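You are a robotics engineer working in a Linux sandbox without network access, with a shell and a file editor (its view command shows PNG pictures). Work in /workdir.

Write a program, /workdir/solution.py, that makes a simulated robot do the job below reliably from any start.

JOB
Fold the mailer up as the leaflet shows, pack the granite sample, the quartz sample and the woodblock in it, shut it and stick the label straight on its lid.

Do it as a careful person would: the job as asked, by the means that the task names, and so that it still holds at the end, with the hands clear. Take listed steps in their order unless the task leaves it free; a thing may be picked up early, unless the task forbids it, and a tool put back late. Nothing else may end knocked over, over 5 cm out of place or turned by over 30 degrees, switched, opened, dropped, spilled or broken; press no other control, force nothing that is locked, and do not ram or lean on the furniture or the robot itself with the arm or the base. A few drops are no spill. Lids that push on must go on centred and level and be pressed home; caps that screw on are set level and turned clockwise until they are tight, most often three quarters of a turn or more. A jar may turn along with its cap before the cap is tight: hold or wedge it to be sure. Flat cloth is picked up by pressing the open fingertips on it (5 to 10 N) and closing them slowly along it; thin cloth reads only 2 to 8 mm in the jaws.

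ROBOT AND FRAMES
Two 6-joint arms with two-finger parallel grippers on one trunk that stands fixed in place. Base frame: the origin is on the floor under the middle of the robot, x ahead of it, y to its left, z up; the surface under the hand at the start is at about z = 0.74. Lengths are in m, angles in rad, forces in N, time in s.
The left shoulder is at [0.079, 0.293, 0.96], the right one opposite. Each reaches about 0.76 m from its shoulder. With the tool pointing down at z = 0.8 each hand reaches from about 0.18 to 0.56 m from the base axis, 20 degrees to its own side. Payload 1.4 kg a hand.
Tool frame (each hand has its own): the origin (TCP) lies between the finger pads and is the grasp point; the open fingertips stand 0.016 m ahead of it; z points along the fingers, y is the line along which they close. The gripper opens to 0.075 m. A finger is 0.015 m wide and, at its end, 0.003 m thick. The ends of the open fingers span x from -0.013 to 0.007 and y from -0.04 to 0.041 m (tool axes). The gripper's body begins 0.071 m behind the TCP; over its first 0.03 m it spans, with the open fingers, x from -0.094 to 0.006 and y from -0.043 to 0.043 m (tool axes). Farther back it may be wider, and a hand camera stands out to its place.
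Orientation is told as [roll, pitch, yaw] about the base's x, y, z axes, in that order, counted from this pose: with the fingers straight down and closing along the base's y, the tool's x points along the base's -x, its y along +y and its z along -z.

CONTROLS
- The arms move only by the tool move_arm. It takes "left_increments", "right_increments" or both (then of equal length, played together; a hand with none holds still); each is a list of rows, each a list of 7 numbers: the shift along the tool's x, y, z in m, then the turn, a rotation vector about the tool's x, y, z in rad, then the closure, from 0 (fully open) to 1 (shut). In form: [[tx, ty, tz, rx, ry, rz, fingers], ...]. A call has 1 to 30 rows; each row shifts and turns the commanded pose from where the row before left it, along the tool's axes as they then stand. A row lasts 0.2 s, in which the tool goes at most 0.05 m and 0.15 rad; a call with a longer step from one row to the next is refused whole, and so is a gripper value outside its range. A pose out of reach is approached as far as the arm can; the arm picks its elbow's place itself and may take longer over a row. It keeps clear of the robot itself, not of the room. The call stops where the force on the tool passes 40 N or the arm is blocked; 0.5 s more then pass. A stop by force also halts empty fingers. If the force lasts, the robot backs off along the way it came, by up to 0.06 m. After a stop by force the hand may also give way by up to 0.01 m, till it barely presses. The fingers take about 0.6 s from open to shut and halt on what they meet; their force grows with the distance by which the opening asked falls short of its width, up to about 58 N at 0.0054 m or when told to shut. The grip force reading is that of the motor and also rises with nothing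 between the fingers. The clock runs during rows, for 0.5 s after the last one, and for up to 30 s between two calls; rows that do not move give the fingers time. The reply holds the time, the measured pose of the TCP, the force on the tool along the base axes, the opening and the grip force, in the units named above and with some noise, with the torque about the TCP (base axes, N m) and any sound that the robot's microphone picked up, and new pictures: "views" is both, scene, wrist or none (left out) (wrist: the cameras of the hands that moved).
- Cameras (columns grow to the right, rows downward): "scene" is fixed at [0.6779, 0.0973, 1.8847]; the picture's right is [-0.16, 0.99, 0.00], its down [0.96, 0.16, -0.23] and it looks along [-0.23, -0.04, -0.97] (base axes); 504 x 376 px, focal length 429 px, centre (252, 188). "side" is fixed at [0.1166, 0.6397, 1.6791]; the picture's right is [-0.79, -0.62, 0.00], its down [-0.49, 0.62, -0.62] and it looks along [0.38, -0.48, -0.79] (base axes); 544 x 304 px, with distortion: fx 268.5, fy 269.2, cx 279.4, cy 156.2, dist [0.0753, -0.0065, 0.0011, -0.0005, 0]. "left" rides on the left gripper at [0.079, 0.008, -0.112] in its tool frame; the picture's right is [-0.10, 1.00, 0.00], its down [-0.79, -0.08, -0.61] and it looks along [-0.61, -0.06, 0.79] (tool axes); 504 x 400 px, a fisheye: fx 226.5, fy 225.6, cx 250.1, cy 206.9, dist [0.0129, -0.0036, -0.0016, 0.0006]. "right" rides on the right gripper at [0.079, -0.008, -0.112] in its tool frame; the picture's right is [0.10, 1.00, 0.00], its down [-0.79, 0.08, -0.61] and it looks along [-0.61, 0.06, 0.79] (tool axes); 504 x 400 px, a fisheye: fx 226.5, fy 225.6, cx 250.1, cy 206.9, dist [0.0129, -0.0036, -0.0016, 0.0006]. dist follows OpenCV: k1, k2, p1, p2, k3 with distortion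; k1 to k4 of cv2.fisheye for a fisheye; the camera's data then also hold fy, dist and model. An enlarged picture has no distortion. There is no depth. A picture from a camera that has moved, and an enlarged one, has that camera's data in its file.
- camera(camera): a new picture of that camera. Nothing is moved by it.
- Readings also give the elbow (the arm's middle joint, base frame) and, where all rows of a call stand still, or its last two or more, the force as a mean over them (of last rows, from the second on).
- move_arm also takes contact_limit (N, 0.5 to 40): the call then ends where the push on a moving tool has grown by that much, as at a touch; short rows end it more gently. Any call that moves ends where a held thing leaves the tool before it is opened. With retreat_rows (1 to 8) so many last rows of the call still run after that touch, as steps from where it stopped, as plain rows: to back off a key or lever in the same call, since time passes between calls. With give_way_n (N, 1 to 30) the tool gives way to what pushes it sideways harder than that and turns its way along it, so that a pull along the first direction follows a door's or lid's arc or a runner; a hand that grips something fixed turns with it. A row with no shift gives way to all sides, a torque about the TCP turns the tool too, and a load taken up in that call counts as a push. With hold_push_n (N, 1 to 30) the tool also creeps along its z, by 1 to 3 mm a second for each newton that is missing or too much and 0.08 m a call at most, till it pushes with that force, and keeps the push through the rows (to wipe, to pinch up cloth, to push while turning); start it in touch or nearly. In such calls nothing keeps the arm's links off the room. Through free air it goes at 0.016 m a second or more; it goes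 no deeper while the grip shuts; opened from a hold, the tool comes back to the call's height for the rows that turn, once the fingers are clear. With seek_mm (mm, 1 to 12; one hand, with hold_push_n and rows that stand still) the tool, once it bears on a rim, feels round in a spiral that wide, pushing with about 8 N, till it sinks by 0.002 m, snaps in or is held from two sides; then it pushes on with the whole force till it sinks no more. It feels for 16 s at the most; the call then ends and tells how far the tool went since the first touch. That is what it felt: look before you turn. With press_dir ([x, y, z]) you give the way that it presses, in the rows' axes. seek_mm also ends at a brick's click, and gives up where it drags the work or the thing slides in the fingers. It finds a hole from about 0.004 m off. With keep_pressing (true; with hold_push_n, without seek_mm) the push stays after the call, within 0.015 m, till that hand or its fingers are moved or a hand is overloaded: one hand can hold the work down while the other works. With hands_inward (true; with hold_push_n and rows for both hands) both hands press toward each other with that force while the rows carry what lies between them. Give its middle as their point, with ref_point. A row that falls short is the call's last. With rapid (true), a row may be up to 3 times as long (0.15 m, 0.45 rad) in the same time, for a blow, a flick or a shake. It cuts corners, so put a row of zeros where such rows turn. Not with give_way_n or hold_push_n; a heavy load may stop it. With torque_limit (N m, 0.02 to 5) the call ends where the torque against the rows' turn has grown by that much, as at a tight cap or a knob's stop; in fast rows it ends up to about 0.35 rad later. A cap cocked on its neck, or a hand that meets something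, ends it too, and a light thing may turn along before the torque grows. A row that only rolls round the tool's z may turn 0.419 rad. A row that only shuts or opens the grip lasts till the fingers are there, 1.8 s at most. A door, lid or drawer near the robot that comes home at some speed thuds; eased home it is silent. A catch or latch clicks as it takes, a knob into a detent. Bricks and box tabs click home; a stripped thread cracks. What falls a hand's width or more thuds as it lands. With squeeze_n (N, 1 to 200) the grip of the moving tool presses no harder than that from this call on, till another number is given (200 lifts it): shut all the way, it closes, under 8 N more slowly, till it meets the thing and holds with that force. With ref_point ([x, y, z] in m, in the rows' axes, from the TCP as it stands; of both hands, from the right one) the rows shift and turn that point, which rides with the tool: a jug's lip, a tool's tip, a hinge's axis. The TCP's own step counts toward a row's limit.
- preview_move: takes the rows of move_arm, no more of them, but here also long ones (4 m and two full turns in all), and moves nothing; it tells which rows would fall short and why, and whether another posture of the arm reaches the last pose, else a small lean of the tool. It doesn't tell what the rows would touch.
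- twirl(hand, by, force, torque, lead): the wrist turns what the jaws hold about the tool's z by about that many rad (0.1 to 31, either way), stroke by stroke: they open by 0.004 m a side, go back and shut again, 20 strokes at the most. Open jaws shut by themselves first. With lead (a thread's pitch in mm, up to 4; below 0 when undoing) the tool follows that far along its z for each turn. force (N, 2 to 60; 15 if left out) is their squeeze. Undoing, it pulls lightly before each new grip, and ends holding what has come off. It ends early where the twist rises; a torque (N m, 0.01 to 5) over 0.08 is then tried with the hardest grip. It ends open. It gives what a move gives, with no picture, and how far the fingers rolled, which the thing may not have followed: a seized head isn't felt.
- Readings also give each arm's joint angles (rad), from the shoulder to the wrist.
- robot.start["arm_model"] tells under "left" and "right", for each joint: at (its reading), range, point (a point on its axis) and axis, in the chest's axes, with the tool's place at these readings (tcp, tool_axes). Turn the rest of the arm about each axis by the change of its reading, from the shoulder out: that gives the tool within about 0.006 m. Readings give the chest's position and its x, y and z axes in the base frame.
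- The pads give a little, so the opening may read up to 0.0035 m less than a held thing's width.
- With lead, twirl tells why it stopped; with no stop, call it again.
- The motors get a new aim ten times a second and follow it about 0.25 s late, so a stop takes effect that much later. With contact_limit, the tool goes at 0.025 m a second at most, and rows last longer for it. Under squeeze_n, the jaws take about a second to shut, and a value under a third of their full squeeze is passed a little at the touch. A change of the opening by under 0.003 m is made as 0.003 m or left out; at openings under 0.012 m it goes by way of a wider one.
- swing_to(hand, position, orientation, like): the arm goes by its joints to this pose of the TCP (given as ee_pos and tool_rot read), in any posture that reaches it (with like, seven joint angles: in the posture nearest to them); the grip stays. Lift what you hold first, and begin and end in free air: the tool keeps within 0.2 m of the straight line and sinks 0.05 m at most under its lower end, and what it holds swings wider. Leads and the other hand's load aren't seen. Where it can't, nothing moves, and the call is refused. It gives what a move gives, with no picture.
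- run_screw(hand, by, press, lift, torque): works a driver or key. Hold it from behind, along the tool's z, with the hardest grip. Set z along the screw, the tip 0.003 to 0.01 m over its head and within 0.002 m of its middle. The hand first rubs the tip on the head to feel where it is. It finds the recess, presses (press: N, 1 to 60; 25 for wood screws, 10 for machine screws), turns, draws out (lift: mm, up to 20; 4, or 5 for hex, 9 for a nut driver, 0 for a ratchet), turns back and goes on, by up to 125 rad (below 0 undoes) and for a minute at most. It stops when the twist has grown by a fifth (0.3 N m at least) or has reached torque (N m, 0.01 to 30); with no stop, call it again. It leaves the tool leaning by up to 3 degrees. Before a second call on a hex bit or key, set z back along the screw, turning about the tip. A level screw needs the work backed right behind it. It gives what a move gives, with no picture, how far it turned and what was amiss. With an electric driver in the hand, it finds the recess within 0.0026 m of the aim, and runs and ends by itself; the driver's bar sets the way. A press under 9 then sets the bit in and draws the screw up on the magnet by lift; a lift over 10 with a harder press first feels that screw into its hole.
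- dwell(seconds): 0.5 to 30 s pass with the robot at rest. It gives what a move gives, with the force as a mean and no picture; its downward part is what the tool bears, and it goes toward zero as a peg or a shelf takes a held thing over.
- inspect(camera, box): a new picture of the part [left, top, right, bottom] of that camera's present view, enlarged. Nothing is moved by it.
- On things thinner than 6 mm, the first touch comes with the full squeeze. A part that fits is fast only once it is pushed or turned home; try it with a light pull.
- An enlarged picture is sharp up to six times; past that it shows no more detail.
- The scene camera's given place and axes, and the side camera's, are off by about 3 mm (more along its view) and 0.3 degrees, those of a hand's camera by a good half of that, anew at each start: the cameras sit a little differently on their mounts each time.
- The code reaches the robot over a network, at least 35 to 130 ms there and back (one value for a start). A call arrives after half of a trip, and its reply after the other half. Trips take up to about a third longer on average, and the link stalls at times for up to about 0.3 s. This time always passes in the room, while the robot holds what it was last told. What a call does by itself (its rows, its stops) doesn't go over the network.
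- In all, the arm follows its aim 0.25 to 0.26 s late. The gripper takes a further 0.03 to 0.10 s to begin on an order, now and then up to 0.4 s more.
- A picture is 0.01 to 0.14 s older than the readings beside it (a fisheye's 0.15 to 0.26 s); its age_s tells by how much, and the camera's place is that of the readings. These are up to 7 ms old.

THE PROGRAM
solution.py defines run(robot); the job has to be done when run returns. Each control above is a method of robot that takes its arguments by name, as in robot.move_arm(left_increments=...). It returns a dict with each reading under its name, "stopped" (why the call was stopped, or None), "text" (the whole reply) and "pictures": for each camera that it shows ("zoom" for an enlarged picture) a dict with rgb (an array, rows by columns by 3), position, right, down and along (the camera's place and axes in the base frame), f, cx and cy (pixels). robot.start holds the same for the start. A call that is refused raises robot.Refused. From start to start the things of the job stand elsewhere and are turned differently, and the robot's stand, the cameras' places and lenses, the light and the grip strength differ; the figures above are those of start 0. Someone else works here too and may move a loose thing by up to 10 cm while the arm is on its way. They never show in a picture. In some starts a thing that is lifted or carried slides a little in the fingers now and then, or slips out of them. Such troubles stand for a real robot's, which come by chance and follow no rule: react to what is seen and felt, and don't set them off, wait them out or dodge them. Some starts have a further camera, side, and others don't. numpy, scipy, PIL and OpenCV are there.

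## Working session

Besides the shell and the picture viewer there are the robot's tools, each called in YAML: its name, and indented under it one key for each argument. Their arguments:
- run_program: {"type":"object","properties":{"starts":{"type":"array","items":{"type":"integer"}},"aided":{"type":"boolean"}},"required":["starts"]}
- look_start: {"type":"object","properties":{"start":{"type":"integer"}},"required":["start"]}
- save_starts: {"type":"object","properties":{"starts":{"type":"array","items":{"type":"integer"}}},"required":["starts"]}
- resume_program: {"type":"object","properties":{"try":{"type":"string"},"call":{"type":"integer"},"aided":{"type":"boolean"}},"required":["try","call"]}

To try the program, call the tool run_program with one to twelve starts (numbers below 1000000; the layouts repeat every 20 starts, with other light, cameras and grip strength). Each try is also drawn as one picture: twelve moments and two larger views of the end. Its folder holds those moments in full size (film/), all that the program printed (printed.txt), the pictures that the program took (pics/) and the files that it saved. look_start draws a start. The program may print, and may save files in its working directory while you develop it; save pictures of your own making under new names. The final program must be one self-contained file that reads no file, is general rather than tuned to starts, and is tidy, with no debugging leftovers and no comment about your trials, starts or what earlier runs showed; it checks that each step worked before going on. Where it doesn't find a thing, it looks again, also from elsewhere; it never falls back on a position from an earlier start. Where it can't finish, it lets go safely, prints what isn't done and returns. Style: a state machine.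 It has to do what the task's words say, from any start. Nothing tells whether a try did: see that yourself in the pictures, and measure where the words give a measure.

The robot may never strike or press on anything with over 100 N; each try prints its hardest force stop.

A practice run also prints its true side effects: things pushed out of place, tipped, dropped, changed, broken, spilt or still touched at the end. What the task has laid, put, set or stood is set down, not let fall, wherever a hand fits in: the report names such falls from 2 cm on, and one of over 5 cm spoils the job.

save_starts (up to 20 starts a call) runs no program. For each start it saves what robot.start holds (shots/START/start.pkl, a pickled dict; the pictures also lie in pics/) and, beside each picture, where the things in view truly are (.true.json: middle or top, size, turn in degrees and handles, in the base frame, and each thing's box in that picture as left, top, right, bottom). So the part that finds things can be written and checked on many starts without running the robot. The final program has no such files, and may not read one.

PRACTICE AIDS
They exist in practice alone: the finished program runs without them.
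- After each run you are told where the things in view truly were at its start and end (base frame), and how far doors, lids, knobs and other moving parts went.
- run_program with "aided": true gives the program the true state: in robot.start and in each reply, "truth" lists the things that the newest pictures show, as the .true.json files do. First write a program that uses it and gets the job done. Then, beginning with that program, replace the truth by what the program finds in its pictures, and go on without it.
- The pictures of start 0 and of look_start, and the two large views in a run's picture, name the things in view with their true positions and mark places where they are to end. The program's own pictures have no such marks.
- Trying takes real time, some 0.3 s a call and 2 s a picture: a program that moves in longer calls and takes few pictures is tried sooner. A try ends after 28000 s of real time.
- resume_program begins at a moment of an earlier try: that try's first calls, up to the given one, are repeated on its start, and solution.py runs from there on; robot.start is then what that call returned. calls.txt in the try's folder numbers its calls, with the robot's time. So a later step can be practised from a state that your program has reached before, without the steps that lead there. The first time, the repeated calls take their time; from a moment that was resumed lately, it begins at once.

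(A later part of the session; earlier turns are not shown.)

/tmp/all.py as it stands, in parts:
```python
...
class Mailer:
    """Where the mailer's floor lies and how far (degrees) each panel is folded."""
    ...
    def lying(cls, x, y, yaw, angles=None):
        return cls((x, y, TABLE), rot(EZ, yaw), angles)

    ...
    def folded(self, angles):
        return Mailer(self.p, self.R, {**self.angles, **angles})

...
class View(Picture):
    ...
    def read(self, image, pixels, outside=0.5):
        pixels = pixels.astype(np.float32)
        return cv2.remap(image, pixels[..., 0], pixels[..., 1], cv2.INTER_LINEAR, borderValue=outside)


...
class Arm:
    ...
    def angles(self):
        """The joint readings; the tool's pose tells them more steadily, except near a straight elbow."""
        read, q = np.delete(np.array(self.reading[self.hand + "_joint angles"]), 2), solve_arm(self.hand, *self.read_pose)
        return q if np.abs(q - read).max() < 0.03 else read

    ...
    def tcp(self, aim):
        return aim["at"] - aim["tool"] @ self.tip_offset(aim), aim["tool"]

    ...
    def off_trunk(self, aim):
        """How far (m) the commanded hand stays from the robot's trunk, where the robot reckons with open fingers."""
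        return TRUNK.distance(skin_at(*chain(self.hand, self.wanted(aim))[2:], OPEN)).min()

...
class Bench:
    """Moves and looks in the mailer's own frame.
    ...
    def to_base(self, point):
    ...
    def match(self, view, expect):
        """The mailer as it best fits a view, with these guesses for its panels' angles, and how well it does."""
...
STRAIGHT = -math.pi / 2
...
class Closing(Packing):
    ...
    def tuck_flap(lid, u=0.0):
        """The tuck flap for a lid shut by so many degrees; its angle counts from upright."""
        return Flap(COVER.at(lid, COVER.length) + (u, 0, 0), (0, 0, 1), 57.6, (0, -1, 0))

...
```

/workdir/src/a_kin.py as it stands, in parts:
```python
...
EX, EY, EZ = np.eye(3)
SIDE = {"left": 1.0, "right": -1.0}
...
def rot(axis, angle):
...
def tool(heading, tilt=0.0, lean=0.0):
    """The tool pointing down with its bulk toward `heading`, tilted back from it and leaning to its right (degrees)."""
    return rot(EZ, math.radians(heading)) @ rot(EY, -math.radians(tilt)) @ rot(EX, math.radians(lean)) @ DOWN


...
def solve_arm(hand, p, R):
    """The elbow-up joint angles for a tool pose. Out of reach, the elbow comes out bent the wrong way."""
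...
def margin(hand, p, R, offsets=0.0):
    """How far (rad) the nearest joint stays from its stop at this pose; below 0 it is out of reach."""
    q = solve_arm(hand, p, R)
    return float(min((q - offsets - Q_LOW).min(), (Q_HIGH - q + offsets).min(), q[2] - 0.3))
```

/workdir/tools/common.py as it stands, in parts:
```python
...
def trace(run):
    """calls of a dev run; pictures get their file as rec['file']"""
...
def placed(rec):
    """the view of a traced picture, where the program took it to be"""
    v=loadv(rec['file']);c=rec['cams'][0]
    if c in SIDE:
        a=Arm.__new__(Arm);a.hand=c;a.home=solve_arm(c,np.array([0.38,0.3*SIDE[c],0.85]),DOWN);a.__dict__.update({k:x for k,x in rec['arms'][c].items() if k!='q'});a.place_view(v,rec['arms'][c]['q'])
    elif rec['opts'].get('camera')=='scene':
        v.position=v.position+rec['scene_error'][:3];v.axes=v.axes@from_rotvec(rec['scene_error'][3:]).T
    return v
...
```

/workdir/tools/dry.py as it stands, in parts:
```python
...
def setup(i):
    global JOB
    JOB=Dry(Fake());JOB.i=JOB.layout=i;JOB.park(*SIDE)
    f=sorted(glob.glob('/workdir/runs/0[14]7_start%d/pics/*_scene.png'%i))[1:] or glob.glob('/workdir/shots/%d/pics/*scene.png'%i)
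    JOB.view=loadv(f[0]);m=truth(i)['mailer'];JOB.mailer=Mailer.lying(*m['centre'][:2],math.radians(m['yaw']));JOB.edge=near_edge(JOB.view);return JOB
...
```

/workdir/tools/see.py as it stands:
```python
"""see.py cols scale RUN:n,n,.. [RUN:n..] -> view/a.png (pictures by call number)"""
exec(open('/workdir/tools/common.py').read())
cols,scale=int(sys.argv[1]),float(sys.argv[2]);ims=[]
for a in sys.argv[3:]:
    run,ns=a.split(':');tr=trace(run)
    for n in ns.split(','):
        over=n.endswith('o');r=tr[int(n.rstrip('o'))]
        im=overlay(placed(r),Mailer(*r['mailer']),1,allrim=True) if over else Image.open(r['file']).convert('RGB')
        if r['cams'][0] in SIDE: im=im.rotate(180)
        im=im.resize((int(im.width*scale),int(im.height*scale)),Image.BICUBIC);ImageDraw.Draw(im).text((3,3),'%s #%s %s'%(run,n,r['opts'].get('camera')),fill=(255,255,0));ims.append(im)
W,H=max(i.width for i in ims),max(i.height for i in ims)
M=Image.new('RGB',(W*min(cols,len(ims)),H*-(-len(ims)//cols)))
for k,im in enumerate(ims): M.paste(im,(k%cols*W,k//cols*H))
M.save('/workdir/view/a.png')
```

View /workdir/view/a.png

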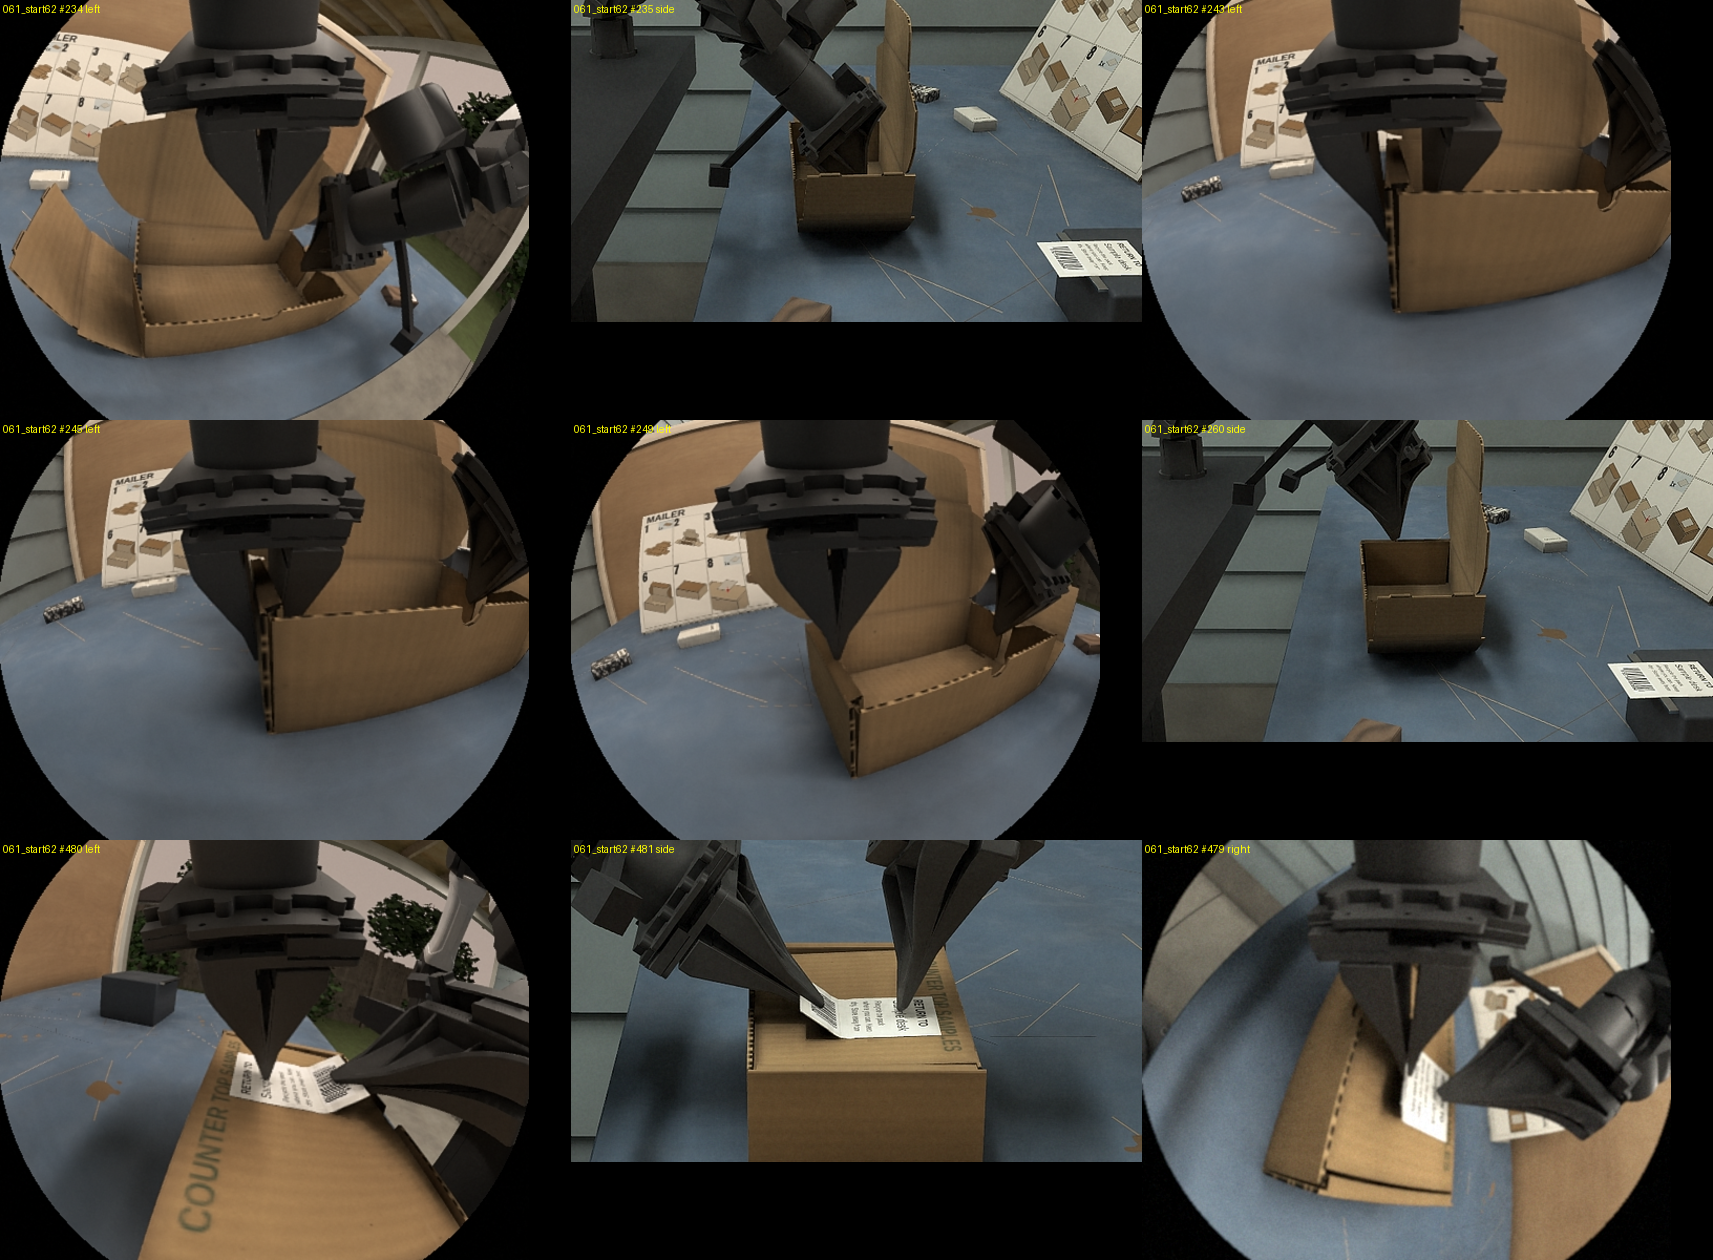

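```bash
cd /workdir; cat > /tmp/k1.py <<'E'
import sys
sys.argv=['x']
exec(open('/workdir/tools/dry.py').read().split("if __name__")[0])
job=setup(2); job.hand='right'
def marg(pt,hand='right'):
    job.hand=hand; a=job.arms[hand]; aim={**a.aim,**job.to_base(pt)}
    p,R=a.tcp(aim); q=solve_arm(hand,p,R)
    return math.degrees(margin(hand,p,R)), np.degrees(q).round(), round(a.off_trunk(aim)*1000)
for cy in (0.0,0.05,0.09):
    job.mailer=Mailer.lying(0.395,cy,STRAIGHT)
    print('cy',cy)
    for tilt in (48,58,68):
      for lid,ang in ((0,0),(-27,105),(-18,112),(-15,120),(54,52),(30,70)):
        pose = rot(EY, -math.radians(lid + ang)) @ tool(90, tilt)
        at = job.tuck_flap(lid, 46).at(lid + ang, 32)
        print(' crank',tilt,lid,ang,'%.0f %s %s'%marg(dict(at=at,tool=pose,pad=0,gap=0)))
    for hand in SIDE:
      for pose in ((90,-3,-22),(90,0,-15),(80,0,-22),(-90,0,22)):
        print(' press',hand,pose,'%.0f %s %s'%marg(dict(at=(96,-14,69),tool=pose,pad=0,gap=0),hand))
job.hand='right'
R=rot(EX,-math.radians(0.8*42))@tool(-18,8,8); print('other finger after pry', (rot(EZ,math.pi/2)@R)[:,1]*70)
E
python3 /tmp/k1.py; sed -n 1,111p src/a_kin.py | grep -n -A12 "^def tool"
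```

```text
cy 0.0
 crank 48 0 0 37 [ 21.  28.  81.  51.  46. -61.] 258
 crank 48 -27 105 13 [ 29.  28. 146. -75.  71. -84.] 161
 crank 48 -18 112 -17 [  31.   44.  148. -105.   73.  -92.] 132
 crank 48 -15 120 -33 [  31.   57.  143. -121.   73.  -98.] 129
 crank 48 54 52 -66 [  50.   81.  152. -154.   91. -102.] 8
 crank 48 30 70 -49 [  44.   61.  159. -137.   86.  -97.] 38
 crank 58 0 0 34 [ 17.  25.  89.  40.  36. -60.] 253
 crank 58 -27 105 11 [ 23.  30. 144. -77.  55. -84.] 171
 crank 58 -18 112 -15 [  25.   44.  147. -103.   57.  -92.] 147
 crank 58 -15 120 -30 [  25.   55.  143. -118.   56.  -98.] 144
 crank 58 54 52 -66 [  41.   80.  155. -154.   72. -101.] 22
 crank 58 30 70 -47 [  35.   59.  160. -135.   67.  -96.] 54
 crank 68 0 0 24 [ 14.  24.  98.  27.  26. -56.] 248
 crank 68 -27 105 11 [ 18.  33. 141. -77.  40. -84.] 179
 crank 68 -18 112 -11 [ 19.  44. 143. -99.  41. -92.] 167
 crank 68 -15 120 -24 [  19.   53.  141. -112.   41.  -98.] 161
 crank 68 54 52 -61 [  31.   76.  155. -149.   53. -100.] 31
 crank 68 30 70 -42 [  27.   56.  159. -130.   49.  -96.] 73
 press left (90, -3, -22) 62 [ 45.  27. 113.  26. 108. -47.] 133
 press left (90, 0, -15) 56 [ 42.  28. 109.  32. 100. -49.] 138
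 press left (80, 0, -22) 59 [ 45.  28. 110.  29. 108. -37.] 133
 press left (-90, 0, 22) -2 [ 32.  15. 131.  16. 102. 120.] 133
 press right (90, -3, -22) 62 [ 45.  27. 113.  26. 108. -47.] 133
 press right (90, 0, -15) 56 [ 42.  28. 109.  32. 100. -49.] 138
 press right (80, 0, -22) 59 [ 45.  28. 110.  29. 108. -37.] 133
 press right (-90, 0, 22) -2 [ 32.  15. 131.  16. 102. 120.] 133
cy 0.05
 crank 48 0 0 42 [ 27.  31.  76.  46.  48. -53.] 258
 crank 48 -27 105 16 [ 37.  31. 139. -72.  78. -83.] 161
 crank 48 -18 112 -11 [ 39.  45. 141. -99.  81. -93.] 132
 crank 48 -15 120 -26 [  39.   56.  137. -114.   80. -100.] 129
 crank 48 54 52 -54 [  58.   74.  146. -142.   99. -104.] 8
 crank 48 30 70 -37 [  52.   56.  152. -125.   94.  -98.] 38
 crank 58 0 0 37 [ 24.  28.  87.  33.  39. -50.] 253
 crank 58 -27 105 14 [ 31.  32. 139. -74.  63. -83.] 171
 crank 58 -18 112 -10 [ 33.  44. 141. -98.  65. -92.] 147
 crank 58 -15 120 -23 [  33.   55.  138. -111.   65.  -99.] 144
 crank 58 54 52 -53 [  51.   73.  149. -141.   82. -102.] 22
 crank 58 30 70 -36 [  45.   55.  154. -124.   77.  -97.] 54
 crank 68 0 0 28 [ 21.  26.  97.  16.  30. -44.] 248
 crank 68 -27 105 13 [ 26.  35. 136. -75.  48. -83.] 179
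 crank 68 -18 112 -7 [ 28.  44. 139. -95.  50. -92.] 167
 crank 68 -15 120 -18 [  28.   53.  136. -106.   49.  -99.] 161
 crank 68 54 52 -50 [  42.   71.  151. -138.   64. -102.] 31
 crank 68 30 70 -33 [  37.   53.  154. -121.   59.  -97.] 73
 press left (90, -3, -22) 52 [ 39.  20. 123.  21. 106. -53.] 133
 press left (90, 0, -15) 57 [ 36.  22. 118.  28.  99. -55.] 138
 press left (80, 0, -22) 55 [ 39.  22. 120.  23. 106. -43.] 133
 press left (-90, 0, 22) 6 [ 24.  10. 137.  13.  99. 112.] 133
 press right (90, -3, -22) 55 [ 51.  34. 101.  33. 109. -42.] 133
 press right (90, 0, -15) 50 [ 47.  34.  98.  38. 101. -44.] 138
 press right (80, 0, -22) 53 [ 50.  35.  99.  35. 109. -32.] 133
 press right (-90, 0, 22) -10 [ 40.  20. 123.  20. 104. 128.] 133
cy 0.09
 crank 48 0 0 43 [ 31.  35.  70.  45.  50. -48.] 258
 crank 48 -27 105 20 [ 42.  34. 133. -68.  84. -82.] 161
 crank 48 -18 112 -6 [ 44.  46. 135. -94.  86. -93.] 132
 crank 48 -15 120 -20 [  44.   57.  131. -108.   85. -100.] 129
 crank 48 54 52 -44 [  63.   71.  140. -132.  103. -105.] 8
 crank 48 30 70 -28 [  57.   54.  145. -116.   99.  -99.] 38
 crank 58 0 0 40 [ 28.  31.  83.  29.  42. -44.] 253
 crank 58 -27 105 17 [ 37.  35. 133. -71.  68. -82.] 171
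 crank 58 -18 112 -5 [ 39.  46. 135. -93.  71. -93.] 147
 crank 58 -15 120 -17 [  39.   55.  132. -105.   70. -100.] 144
 crank 58 54 52 -44 [  56.   69.  144. -132.   87. -103.] 22
 crank 58 30 70 -28 [  51.   53.  148. -116.   82.  -98.] 54
 crank 68 0 0 31 [ 26.  28.  94.  10.  33. -38.] 248
 crank 68 -27 105 15 [ 32.  37. 131. -73.  54. -82.] 179
 crank 68 -18 112 -3 [ 34.  45. 134. -91.  56. -93.] 167
 crank 68 -15 120 -13 [  34.   53.  131. -101.   55. -100.] 161
 crank 68 54 52 -41 [  49.   67.  146. -129.   70. -103.] 31
 crank 68 30 70 -25 [  44.   51.  148. -113.   66.  -98.] 73
 press left (90, -3, -22) 46 [ 33.  16. 129.  17. 104. -59.] 133
 press left (90, 0, -15) 51 [ 30.  18. 124.  25.  97. -61.] 138
 press left (80, 0, -22) 48 [ 33.  17. 127.  19. 105. -49.] 133
 press left (-90, 0, 22) 14 [ 15.   7. 140.  11.  96. 104.] 133
 press right (90, -3, -22) 50 [ 54.  40.  91.  38. 109. -39.] 133
 press right (90, 0, -15) 45 [ 51.  41.  87.  43. 102. -40.] 138
 press right (80, 0, -22) 47 [ 53.  41.  88.  41. 110. -29.] 133
 press right (-90, 0, 22) -15 [ 45.  25. 115.  24. 105. 133.] 133
other finger after pry [-60.6  20.1 -28.7]
55:def tool(heading, tilt=0.0, lean=0.0):
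56-    """The tool pointing down with its bulk toward `heading`, tilted back from it and leaning to its right (degrees)."""
57-    return rot(EZ, math.radians(heading)) @ rot(EY, -math.radians(tilt)) @ rot(EX, math.radians(lean)) @ DOWN
58-
59-
60-def cos_sin(degrees):
61-    return math.cos(math.radians(degrees)), math.sin(math.radians(degrees))
62-
63-
64-def wrap(angle):
65-    return (angle + math.pi) % (2 * math.pi) - math.pi
66-
67-
```

```bash
cd /workdir; python3 tools/see.py 3 1.0 061_start62:383,384,386,387,389,390,412,416,422
```

```text
(no output)
```

View /workdir/view/a.png

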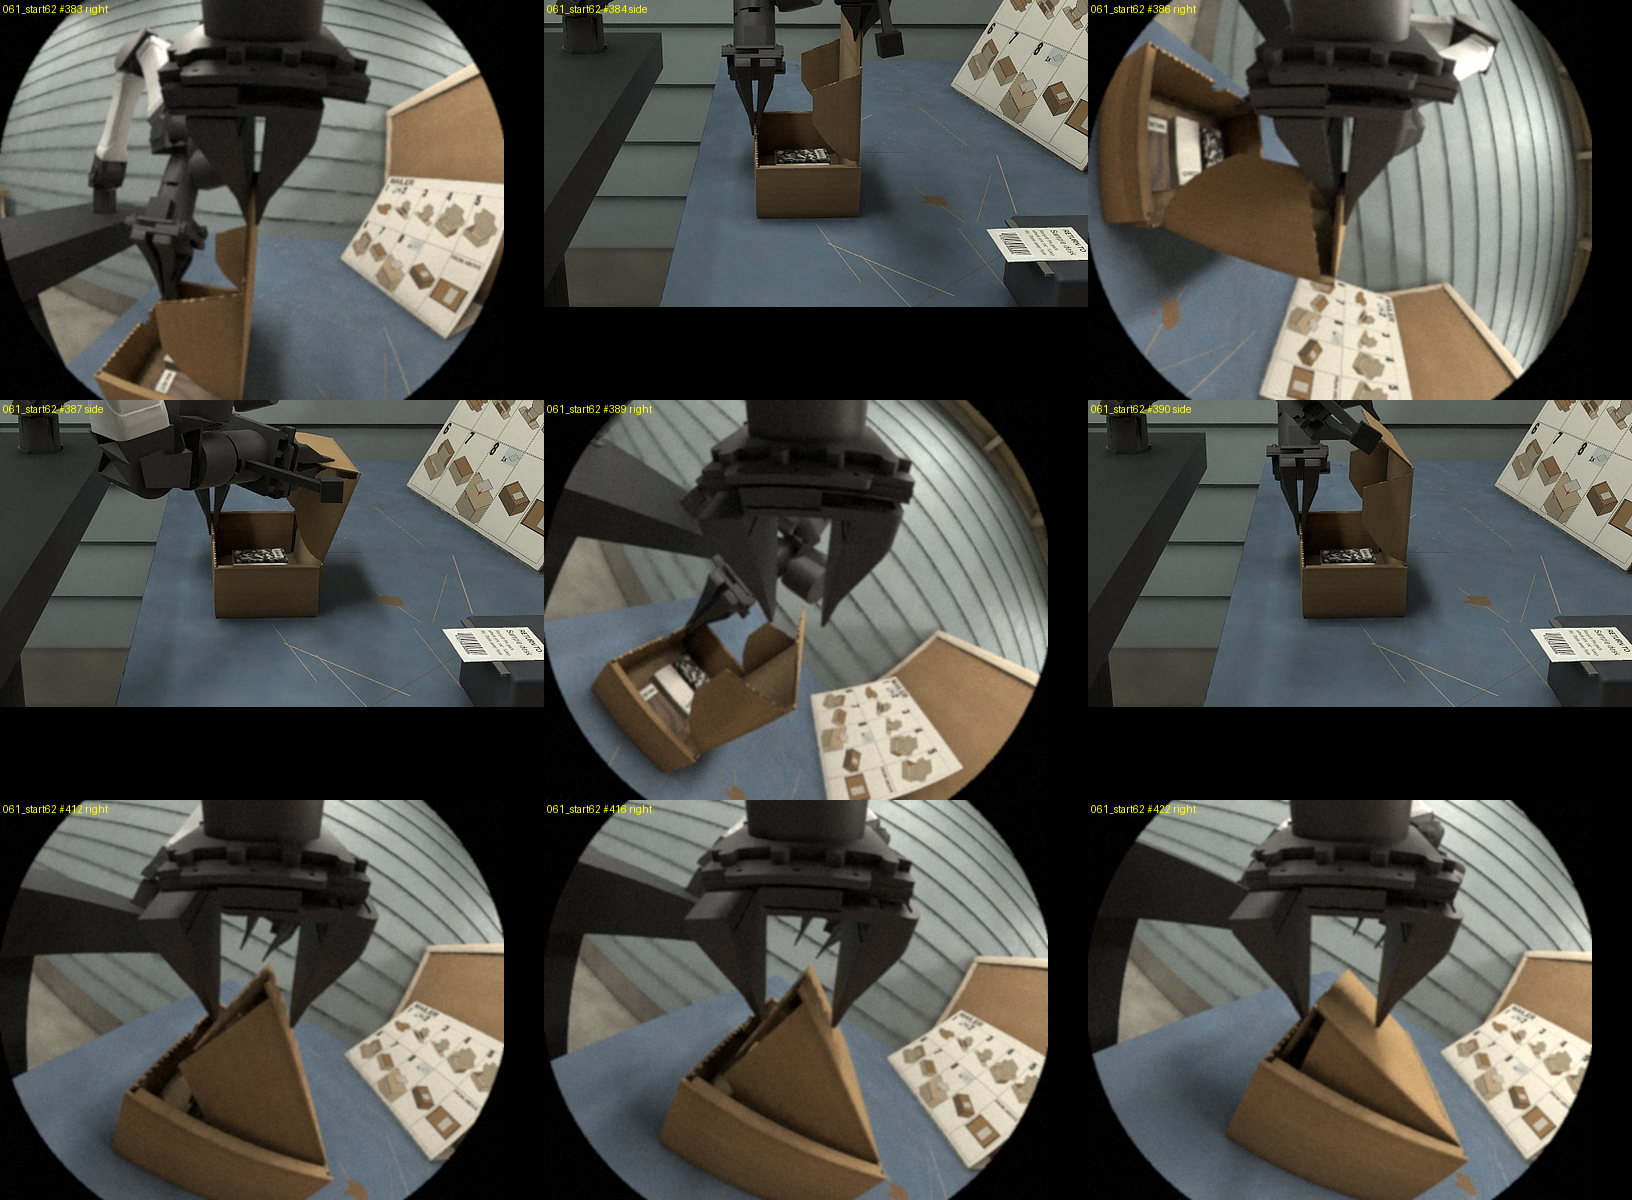

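```bash
cd /workdir; cat > /tmp/t1.py <<'E'
exec(open('/workdir/tools/common.py').read())
import time
SH={"lid":"lid","tuck":"tuck flap"}
for s in SIDE: SH.update({s+" outer":s+" outer wall",s+" top":s+" wall top",s+" inner":s+" inner wall"})
def test(run,n,expect,base={}):
    r=trace(run)[n];v=placed(r);b=Bench.__new__(Bench);b.mailer=Mailer(*r['mailer']).folded(base)
    t0=time.time();k,seen=b.match(v,expect);tr={e['name']:e.get('now') for e in r['truth']}
    print(run,n,'n=%d'%k,' '.join('%s %.0f/%s'%(m,seen.angles[m],tr.get('mailer '+SH[m])) for m in expect),((seen.p-b.mailer.p)@b.mailer.R*1000).round(1),'%.1fs'%(time.time()-t0))
for run,n,h in [('061_start60',237,'left'),('061_start66',342,'left'),('061_start65',278,'left'),('061_start76',335,'left'),('061_start76',328,'left'),('061_start62',249,'left'),('061_start62',274,'right'),('061_start61',235,'left'),('061_start68',295,'right'),('061_start60',244,'left')]:
    test(run,n,{h+' outer':(90,52,15),h+' inner':(100,70)},{h+' top':60,h+' front ear':89,h+' back ear':89})
for run,n,l,t in [('061_start61',398,4,114),('061_start62',398,4,114),('061_start64',416,4,114),('061_start68',410,4,114),('061_start61',401,10,114),('061_start62',401,10,114),('061_start64',419,10,114),('061_start68',413,10,114),('061_start61',410,40,114),('061_start62',410,40,114),('061_start64',428,40,114),('061_start68',422,40,114),('061_start62',412,48,114),('061_start64',430,48,114),('061_start68',428,48,114)]:
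    test(run,n,{'lid':(l,l+15),'tuck':(t,85,55)})
E
python3 /tmp/t1.py; cat src/d_track.py | sed -n 60,155p
```

```text
061_start60 237 n=90 left outer 54/60.2 left inner 100/76.3 [ 5.   2.1 -0. ] 3.7s
061_start66 342 n=137 left outer 47/46.8 left inner 99/87.0 [-3.8  0.2  0.2] 3.6s
061_start65 278 n=113 left outer 52/59.1 left inner 100/80.4 [ 6.2  2.8 -0.1] 3.6s
061_start76 335 n=121 left outer 47/54.5 left inner 100/67.4 [6.9 0.7 0.2] 3.7s
061_start76 328 n=117 left outer 88/89.8 left inner 100/108.6 [2.9 0.7 0.5] 3.8s
061_start62 249 n=112 left outer 90/89.9 left inner 100/108.5 [ 5.4  0.8 -0.1] 3.8s
061_start62 274 n=100 right outer 90/90.4 right inner 100/88.9 [-9.2  2.9  0.2] 3.7s
061_start61 235 n=109 left outer 92/90.4 left inner 100/87.7 [-0.4  3.3  0.1] 3.8s
061_start68 295 n=100 right outer 90/89.9 right inner 100/85.8 [-8.5  1.1  0.4] 3.0s
061_start60 244 n=93 left outer 90/12.6 left inner 100/67.8 [ 9.5 -1.   0.1] 4.5s
061_start61 398 n=192 lid 18/14.4 tuck 48/50.7 [-1.5 -1.6  0.4] 0.3s
061_start62 398 n=40 lid 2/1.2 tuck 115/115.2 [-0.5  3.4 -0.5] 4.4s
061_start64 416 n=120 lid 4/5.6 tuck 104/103.9 [ 1.3 -4.3  0.8] 4.2s
061_start68 410 n=116 lid 13/10.3 tuck 91/91.7 [ 1.5  1.4 -0.1] 3.7s
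061_start61 401 n=156 lid 35/34.0 tuck 51/50.5 [ 2.3 -6.6 -0.2] 0.6s
061_start62 401 n=-47 lid 25/10.8 tuck 114/112.6 [0. 0. 0.] 3.7s
061_start64 419 n=45 lid 14/11.1 tuck 114/110.7 [-1.  -7.2  0.6] 2.8s
061_start68 413 n=93 lid 15/11.9 tuck 104/101.2 [-2.7  1.2 -0.3] 2.7s
061_start61 410 n=224 lid 68/66.0 tuck 48/50.5 [0.8 8.9 0.3] 0.3s
061_start62 410 n=-41 lid 44/37.8 tuck 114/116.2 [ 0.3  2.  -0.1] 3.5s
061_start64 428 n=60 lid 57/37.4 tuck 115/115.5 [ 2.  -1.4  0.1] 3.5s
061_start68 422 n=68 lid 54/33.1 tuck 113/115.6 [-0.4  4.4  0.4] 3.1s
061_start62 412 n=22 lid 48/46.4 tuck 114/117.2 [-0.8  0.5 -0. ] 3.8s
061_start64 430 n=101 lid 62/46.7 tuck 114/115.5 [1.9 2.2 0. ] 3.9s
061_start68 428 n=48 lid 60/53.7 tuck 114/103.6 [-2.5  2.8  0.2] 3.7s
    good = (here >= before) & (here > after) & (here > 0.07) & (tone[:, 2:2 + n] > 0.72) & table
    place = steps[4:4 + n] + 0.5 * (before - after) / np.minimum(before - 2 * here + after, -1e-6)
    best = np.argmax(np.where(good, here / (1 + np.abs(place) / reach) ** 2, 0), 1)
    rows = np.arange(len(pixels))
    return np.where(good[rows, best], place[rows, best], np.nan)


def fit_mailer(view, guess, doubt, loose=None, reaches=(24, 16, 10, 6, 4, 3, 3)):
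    """Lays the mailer's outline on the picture's.

    doubt: the covariance of the guess's shift and turn; loose: how unsure some creases are (degrees).
    Returns the mailer, what the picture tells of its pose (6 x 6) and how many points of the outline agree."""
    loose = loose or {}
    prior = np.diag(np.r_[np.zeros(6), 1 / np.radians(list(loose.values())) ** 2])
    prior[:6, :6] = np.linalg.inv(doubt)
    x, mailer, told, agreeing = np.zeros(len(prior)), guess, np.zeros_like(prior), 0
    for reach in reaches:
        panel, points, pixels, across = outline_points(view, mailer)
        miss = find_edges(view, pixels, across, reach) if len(pixels) else np.zeros(0)
        seen = np.isfinite(miss)
        if seen.sum() < 12:
            return guess, np.zeros((6, 6)), 0
        panel, points, pixels, across, miss = panel[seen], points[seen], pixels[seen], across[seen], miss[seen]
        slope = np.stack([((view.project(points + e * 1e-5) - pixels) * across).sum(1) / 1e-5 for e in np.eye(3)], 1)
        J = [*slope.T, *np.cross(points - mailer.p, slope).T]
        frames = mailer.frames()
        for name in loose:
            (R, p), (_, crease, out, _) = frames[name], PANELS[name]
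            carried = np.array([name in lineage(n) for n in NAMES])[panel]
            J.append(carried * (np.cross(points - p - R[:, :2] @ crease * MM, slope) @ R @ (out[1], -out[0], 0)))
        J, step = np.array(J).T, np.zeros(len(x))
        for scale in np.geomspace(reach, max(reach / 6, 0.7), 5):
            weight = 1 / (1 + ((miss - J @ step) / scale) ** 2) ** 2
            told = J.T @ (J * weight[:, None]) / (2 * scale) ** 2
            step = np.linalg.solve(told + prior, J.T @ (weight * miss) / (2 * scale) ** 2 - prior @ x)
        x += step
        turn = from_rotvec(x[3:6])
        mailer = Mailer(guess.p + x[:3], turn @ guess.R,
                        {**guess.angles, **{n: guess.angles[n] + math.degrees(a) for n, a in zip(loose, x[6:])}})
        agreeing = int((np.abs(miss - J @ step) < 1.2).sum())
    if loose:
        told = told[:6, :6] - told[:6, 6:] @ np.linalg.solve((told + prior)[6:, 6:], told[6:, :6])
    return mailer, told, agreeing


def gainsaying(view, mailer):
    """How many points just inside the mailer's outline fall on bare table."""
    points = mailer.carried(RIM_PANEL, RIM_PLACE - 4 * RIM_OUT)[0]
    return int((view.read(view.tone, view.project(points)) < 0.15).sum())


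def search_near(view, guess, far=0.12, turn=0.6):
    """The mailer, folded as guessed, moved to where it covers the most card and the least table."""
    evidence = cv2.GaussianBlur((view.tone > 0.7).astype(np.float32) - (view.tone < 0.25), (0, 0), 2)
    for count, share in ((21, 1), (9, 0.12)):
        points, steps = guess.carried(FACE_PANEL, FACE_PLACE)[0] - guess.p, np.linspace(-share, share, count)
        places = guess.p + far * np.array(list(itertools.product(steps, steps, [0])))
        scores = [view.read(evidence, view.project(places[:, None] + points @ rot(EZ, a).T), 0).sum(1) for a in turn * steps]
        k, i = np.unravel_index(np.argmax(scores), np.shape(scores))
        guess = Mailer(places[i], rot(EZ, turn * steps[k]) @ guess.R, guess.angles)
    return guess


def table_map(view, image, low, high, cell, z=TABLE, outside=0.5):
    """The picture laid out on a level plane: rows run along x, columns along y."""
    x, y = np.meshgrid(np.arange(low[0], high[0], cell), np.arange(low[1], high[1], cell), indexing="ij")
    return view.read(image, view.project(np.stack([x, y, np.full_like(x, z)], -1)), outside)


def search_blank(view):
    """The flat blank anywhere on the table, or None."""
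    cell, low, half = 0.005, np.array([-0.1, -0.6]), 0.32
    tone = table_map(view, view.tone, low, (1.0, 0.85), cell)
    evidence = (tone > 0.7).astype(np.float32) - (tone < 0.3)
    offsets = np.stack(np.meshgrid(*[np.arange(-half, half + 1e-6, cell)] * 2, indexing="ij"), -1) / MM
    best = (-np.inf,)
    for yaw in np.radians(np.arange(0, 360, 4)):
        inside = (panel_at(offsets @ rot(EZ, yaw)[:2, :2]) != 255).astype(np.float32)
        score = cv2.matchTemplate(evidence, 2 * inside - cv2.dilate(inside, np.ones((9, 9))), cv2.TM_CCORR)
        _, top, _, (j, i) = cv2.minMaxLoc(score)
        best = max(best, (top / inside.sum(), *(low + half + np.array([i, j]) * cell), yaw))
    mailer, _, agreeing = fit_mailer(view, Mailer.lying(*best[1:]), lying_doubt(0.01, 0.06), reaches=(6, 4, 3, 3))
    return Mailer.lying(*mailer.p[:2], mailer.yaw) if best[0] > 0.6 and agreeing > 120 else None


def lying_doubt(shift, turn):
    return np.diag([shift, shift, 1e-5, 1e-5, 1e-5, turn]) ** 2


def near_edge(view):
    """The x of the table's edge before the robot."""
    cell, first = 0.001, 0.12
    tone = np.clip(table_map(view, view.tone, (first, -0.45), (0.42, 0.5), cell), -0.1, 0.45)
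    step = np.percentile(tone[:-8] - tone[8:], 55, axis=1)
    weight = np.maximum(step - 0.6 * step.max(), 0) * (np.abs(np.arange(len(step)) - step.argmax()) < 10)
    return first + cell * (4 + weight @ np.arange(len(step)) / weight.sum())
```

```bash
cd /workdir; wc -l src/*.py dev.py; cat src/g_work.py
```

```text
   111 src/a_kin.py
    55 src/b_cam.py
   132 src/c_model.py
   155 src/d_track.py
   150 src/d_u_things.py
   356 src/e_rig.py
   159 src/g_work.py
   322 src/g_x_arrange.py
   348 src/h_fold.py
    85 src/i_pack.py
   145 src/j_lid.py
   120 src/k_label.py
    52 src/l_run.py
   144 dev.py
  2334 total


BERTHS = (-52, 0, 52)
LIKELY = {**dict.fromkeys(NAMES, (0, 20, 50, 88)), "lid": (0, 11, 35, 66, 91)}
OTHER = {"left": "right", "right": "left"}
SHOULDER = {hand: np.array([0.06, 0.3 * s, 0.96]) for hand, s in SIDE.items()}


def misplacement(mailer, goal):
    """How far the mailer is from a pose, in units of 8 mm and 3 degrees."""
    return max(abs(wrap(goal.yaw - mailer.yaw)) / 0.05, np.linalg.norm((goal.p - mailer.p)[:2]) / 0.008)


class Flap:
    """A panel that turns about its crease, from `out` toward `up`; all in the mailer's frame (mm, degrees, N)."""

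    def __init__(self, crease, out, length, up=(0, 0, 1)):
        self.crease, self.out, self.up = np.array(crease, float), np.array(out, float), np.array(up, float)
        self.length = length

    def along(self, angle):
        c, s = cos_sin(angle)
        return self.out * c + self.up * s

    def at(self, angle, radius, behind=0.0):
        return self.crease + self.along(angle) * radius - self.along(angle + 90) * behind

    def push(self, angle, inward, onward):
        return self.along(angle + 90) * onward - self.along(angle) * inward


def hand_up(pose):
    """The way from the fingertips to the wrist in the mailer's frame."""
    return -(rot(EZ, math.pi / 2) @ tool(*pose))[:, 2]


def blend(x, marks, values):
    return np.array([np.interp(x, marks, column) for column in zip(*values)])


def sweep(first, last, step):
    return np.linspace(first, last, math.ceil(abs(last - first) / step) + 1)


def land(u, v, z=CARD, push=4.0, over=110.0, **aim):
    """The way down onto a level surface, ending with a push on it."""
    return [dict(at=(u, v, over), push=(0, 0, 0), **aim), dict(at=(u, v, z + 14)), dict(at=(u, v, z - 1), pace=4),
            dict(push=(0, 0, -push))]


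class Bench:
    """Moves and looks in the mailer's own frame.

    Ways are written for the right hand as the one that acts and the left as its helper, in mm, degrees and N,
    with the tool as (heading, tilt, lean) and a heading of 0 toward the lid. For the left hand they are mirrored."""

    def __init__(self, robot):
        self.rig = Rig(robot)
        self.arms = self.rig.arms
        self.mailer = self.station = None
        self.hand = "right"
        self.in_work, self.doubtful = (), ()
        self.blocks, self.berths = [], list(BERTHS)
        self.clicks_before = {}

    def to_base(self, point):
        flip, out = np.array([-SIDE[self.hand], 1, 1]), dict(point)
        if "at" in point:
            out["at"] = self.mailer.at(*flip * point["at"])
        if "push" in point:
            out["push"] = self.mailer.R @ (flip * point["push"])
        if "tool" in point:
            R = point["tool"] if np.ndim(point["tool"]) == 2 else tool(*point["tool"])
            mirror = np.diag([1, flip[0], 1])
            out["tool"] = self.mailer.R @ rot(EZ, math.pi / 2) @ mirror @ R @ mirror
        for key, factor in (("pad", int(flip[0])), ("gap", MM), ("pace", MM)):
            if key in point:
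                out[key] = point[key] * factor
        return out

    def ways(self, act, helper):
        return {hand: [self.to_base(p) for p in way]
                for hand, way in ((self.hand, act), (OTHER[self.hand], helper)) if way}

    def work(self, act=(), helper=(), rest=0, **options):
        self.rig.go(self.ways(act, helper), rest, **options)

    def place_of(self, hand):
        """Where a hand's fingertips are, as the ways name places."""
        return (self.arms[hand].tip - self.mailer.p) @ self.mailer.R / MM * (-SIDE[self.hand], 1, 1)

    def aim_of(self, hand):
        return (self.arms[hand].aim["at"] - self.mailer.p) @ self.mailer.R / MM * (-SIDE[self.hand], 1, 1)

    def lift_off(self, hand, height=110.0, gap=8.0):
        """The way straight up from wherever the hand is. The jaws part first, as card can wedge between shut ones."""
        u, v, z = self.aim_of(hand)
        return [dict(push=(0, 0, 0)), dict(gap=max(gap, self.arms[hand].aim["gap"] / MM), rows=2), dict(at=(u, v, max(z, height)))]

    def pressing(self, hand):
        return np.any(self.arms[hand].aim["push"])

    def require_grip(self, hand, what):
        if self.arms[hand].width < 0.0008:
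            raise Trouble(f"{what} is not in the jaws")

    def press_on(self, hand, spot, push, pose):
        """Sets a hand's shut fingertips down on a narrow spot; what it misses from just above is made up for."""
        role, spot = "act" if hand == self.hand else "helper", np.array(spot, float)
        over = dict(at=(*spot[:2], max(self.aim_of(hand)[2], spot[2] + 15)), tool=pose, gap=0, pad=0, push=(0, 0, 0))
        self.work(**{role: [over, dict(at=spot + (0, 0, 10), pace=15)]}, rest=2)
        spot -= (self.place_of(hand) - self.aim_of(hand)) * (1, 1, 0)
        self.work(**{role: [dict(at=spot - (0, 0, 1), pace=4), dict(push=(0, 0, -push), rows=3)]}, rest=2)

    def park(self, *hands):
        """Takes hands up and back to their own sides, out of the scene camera's way."""
        ways = {}
        for hand in hands:
            at = self.arms[hand].aim["at"]
            ways[hand] = [dict(push=NO_PUSH), dict(at=np.r_[at[:2], max(at[2], 0.88)], pace=0.04),
                          dict(at=np.array([0.21, 0.46 * SIDE[hand], 0.93]), tool=tool(40 * SIDE[hand]), pad=0, pace=0.04)]
        self.rig.go(ways)

    def match(self, view, expect):
        """The mailer as it best fits a view, with these guesses for its panels' angles, and how well it does."""
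        doubt = np.diag([0.008, 0.008, 0.001, 0.003, 0.003, 0.04]) ** 2

        def fit(guess, handicap):
            seen, _, agreeing = fit_mailer(view, guess, doubt, dict.fromkeys(expect, 8.0))
            return agreeing - gainsaying(view, seen) - handicap, seen, guess

        guesses = itertools.product(*map(np.atleast_1d, expect.values()))
        fits = [fit(self.mailer.folded(dict(zip(expect, angles))), 10 * (k > 0)) for k, angles in enumerate(guesses)]
        likeliest = sorted(fits, key=merit_of)[-6:]
        if likeliest[-1][0] < 150:
            fits += [fit(search_near(view, guess), 25) for _, _, guess in likeliest]
        return max(fits, key=merit_of)[:2]

    def observe(self, hand=None, expect=None):
        """Finds the mailer anew, and the angles of the panels that `expect` has guesses for, the likeliest first.

        Where the hand's camera does not make it out, the other hand's and the scene camera are asked."""
        doubts = {name: self.mailer.angles[name] for name in self.doubtful}
        expect = {**{name: (now, *(a for a in LIKELY[name] if abs(a - now) > 9)) for name, now in doubts.items()}, **(expect or {})}
        for camera in (hand, OTHER[hand], None) if hand else (None,):
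            view = self.rig.look(camera) if camera else self.rig.overview(self.mailer.at(0, 47, 0))
            agreeing, seen = self.match(view, expect)
            if agreeing >= 40:
                self.mailer = Mailer(seen.p, rot(EZ, seen.yaw), seen.angles)
                return agreeing
        raise Trouble("the mailer is not to be made out")

    def angle(self, part):
        """How far a panel is folded; of a pair, the one on the acting hand's side."""
        return self.mailer.angles[part if part in PANELS else f"{self.hand} {part}"]

    def require(self, name, least):
        if self.mailer.angles[name] < least:
            raise Trouble(f"the {name} panel is folded by {self.mailer.angles[name]:.0f} degrees only")
```

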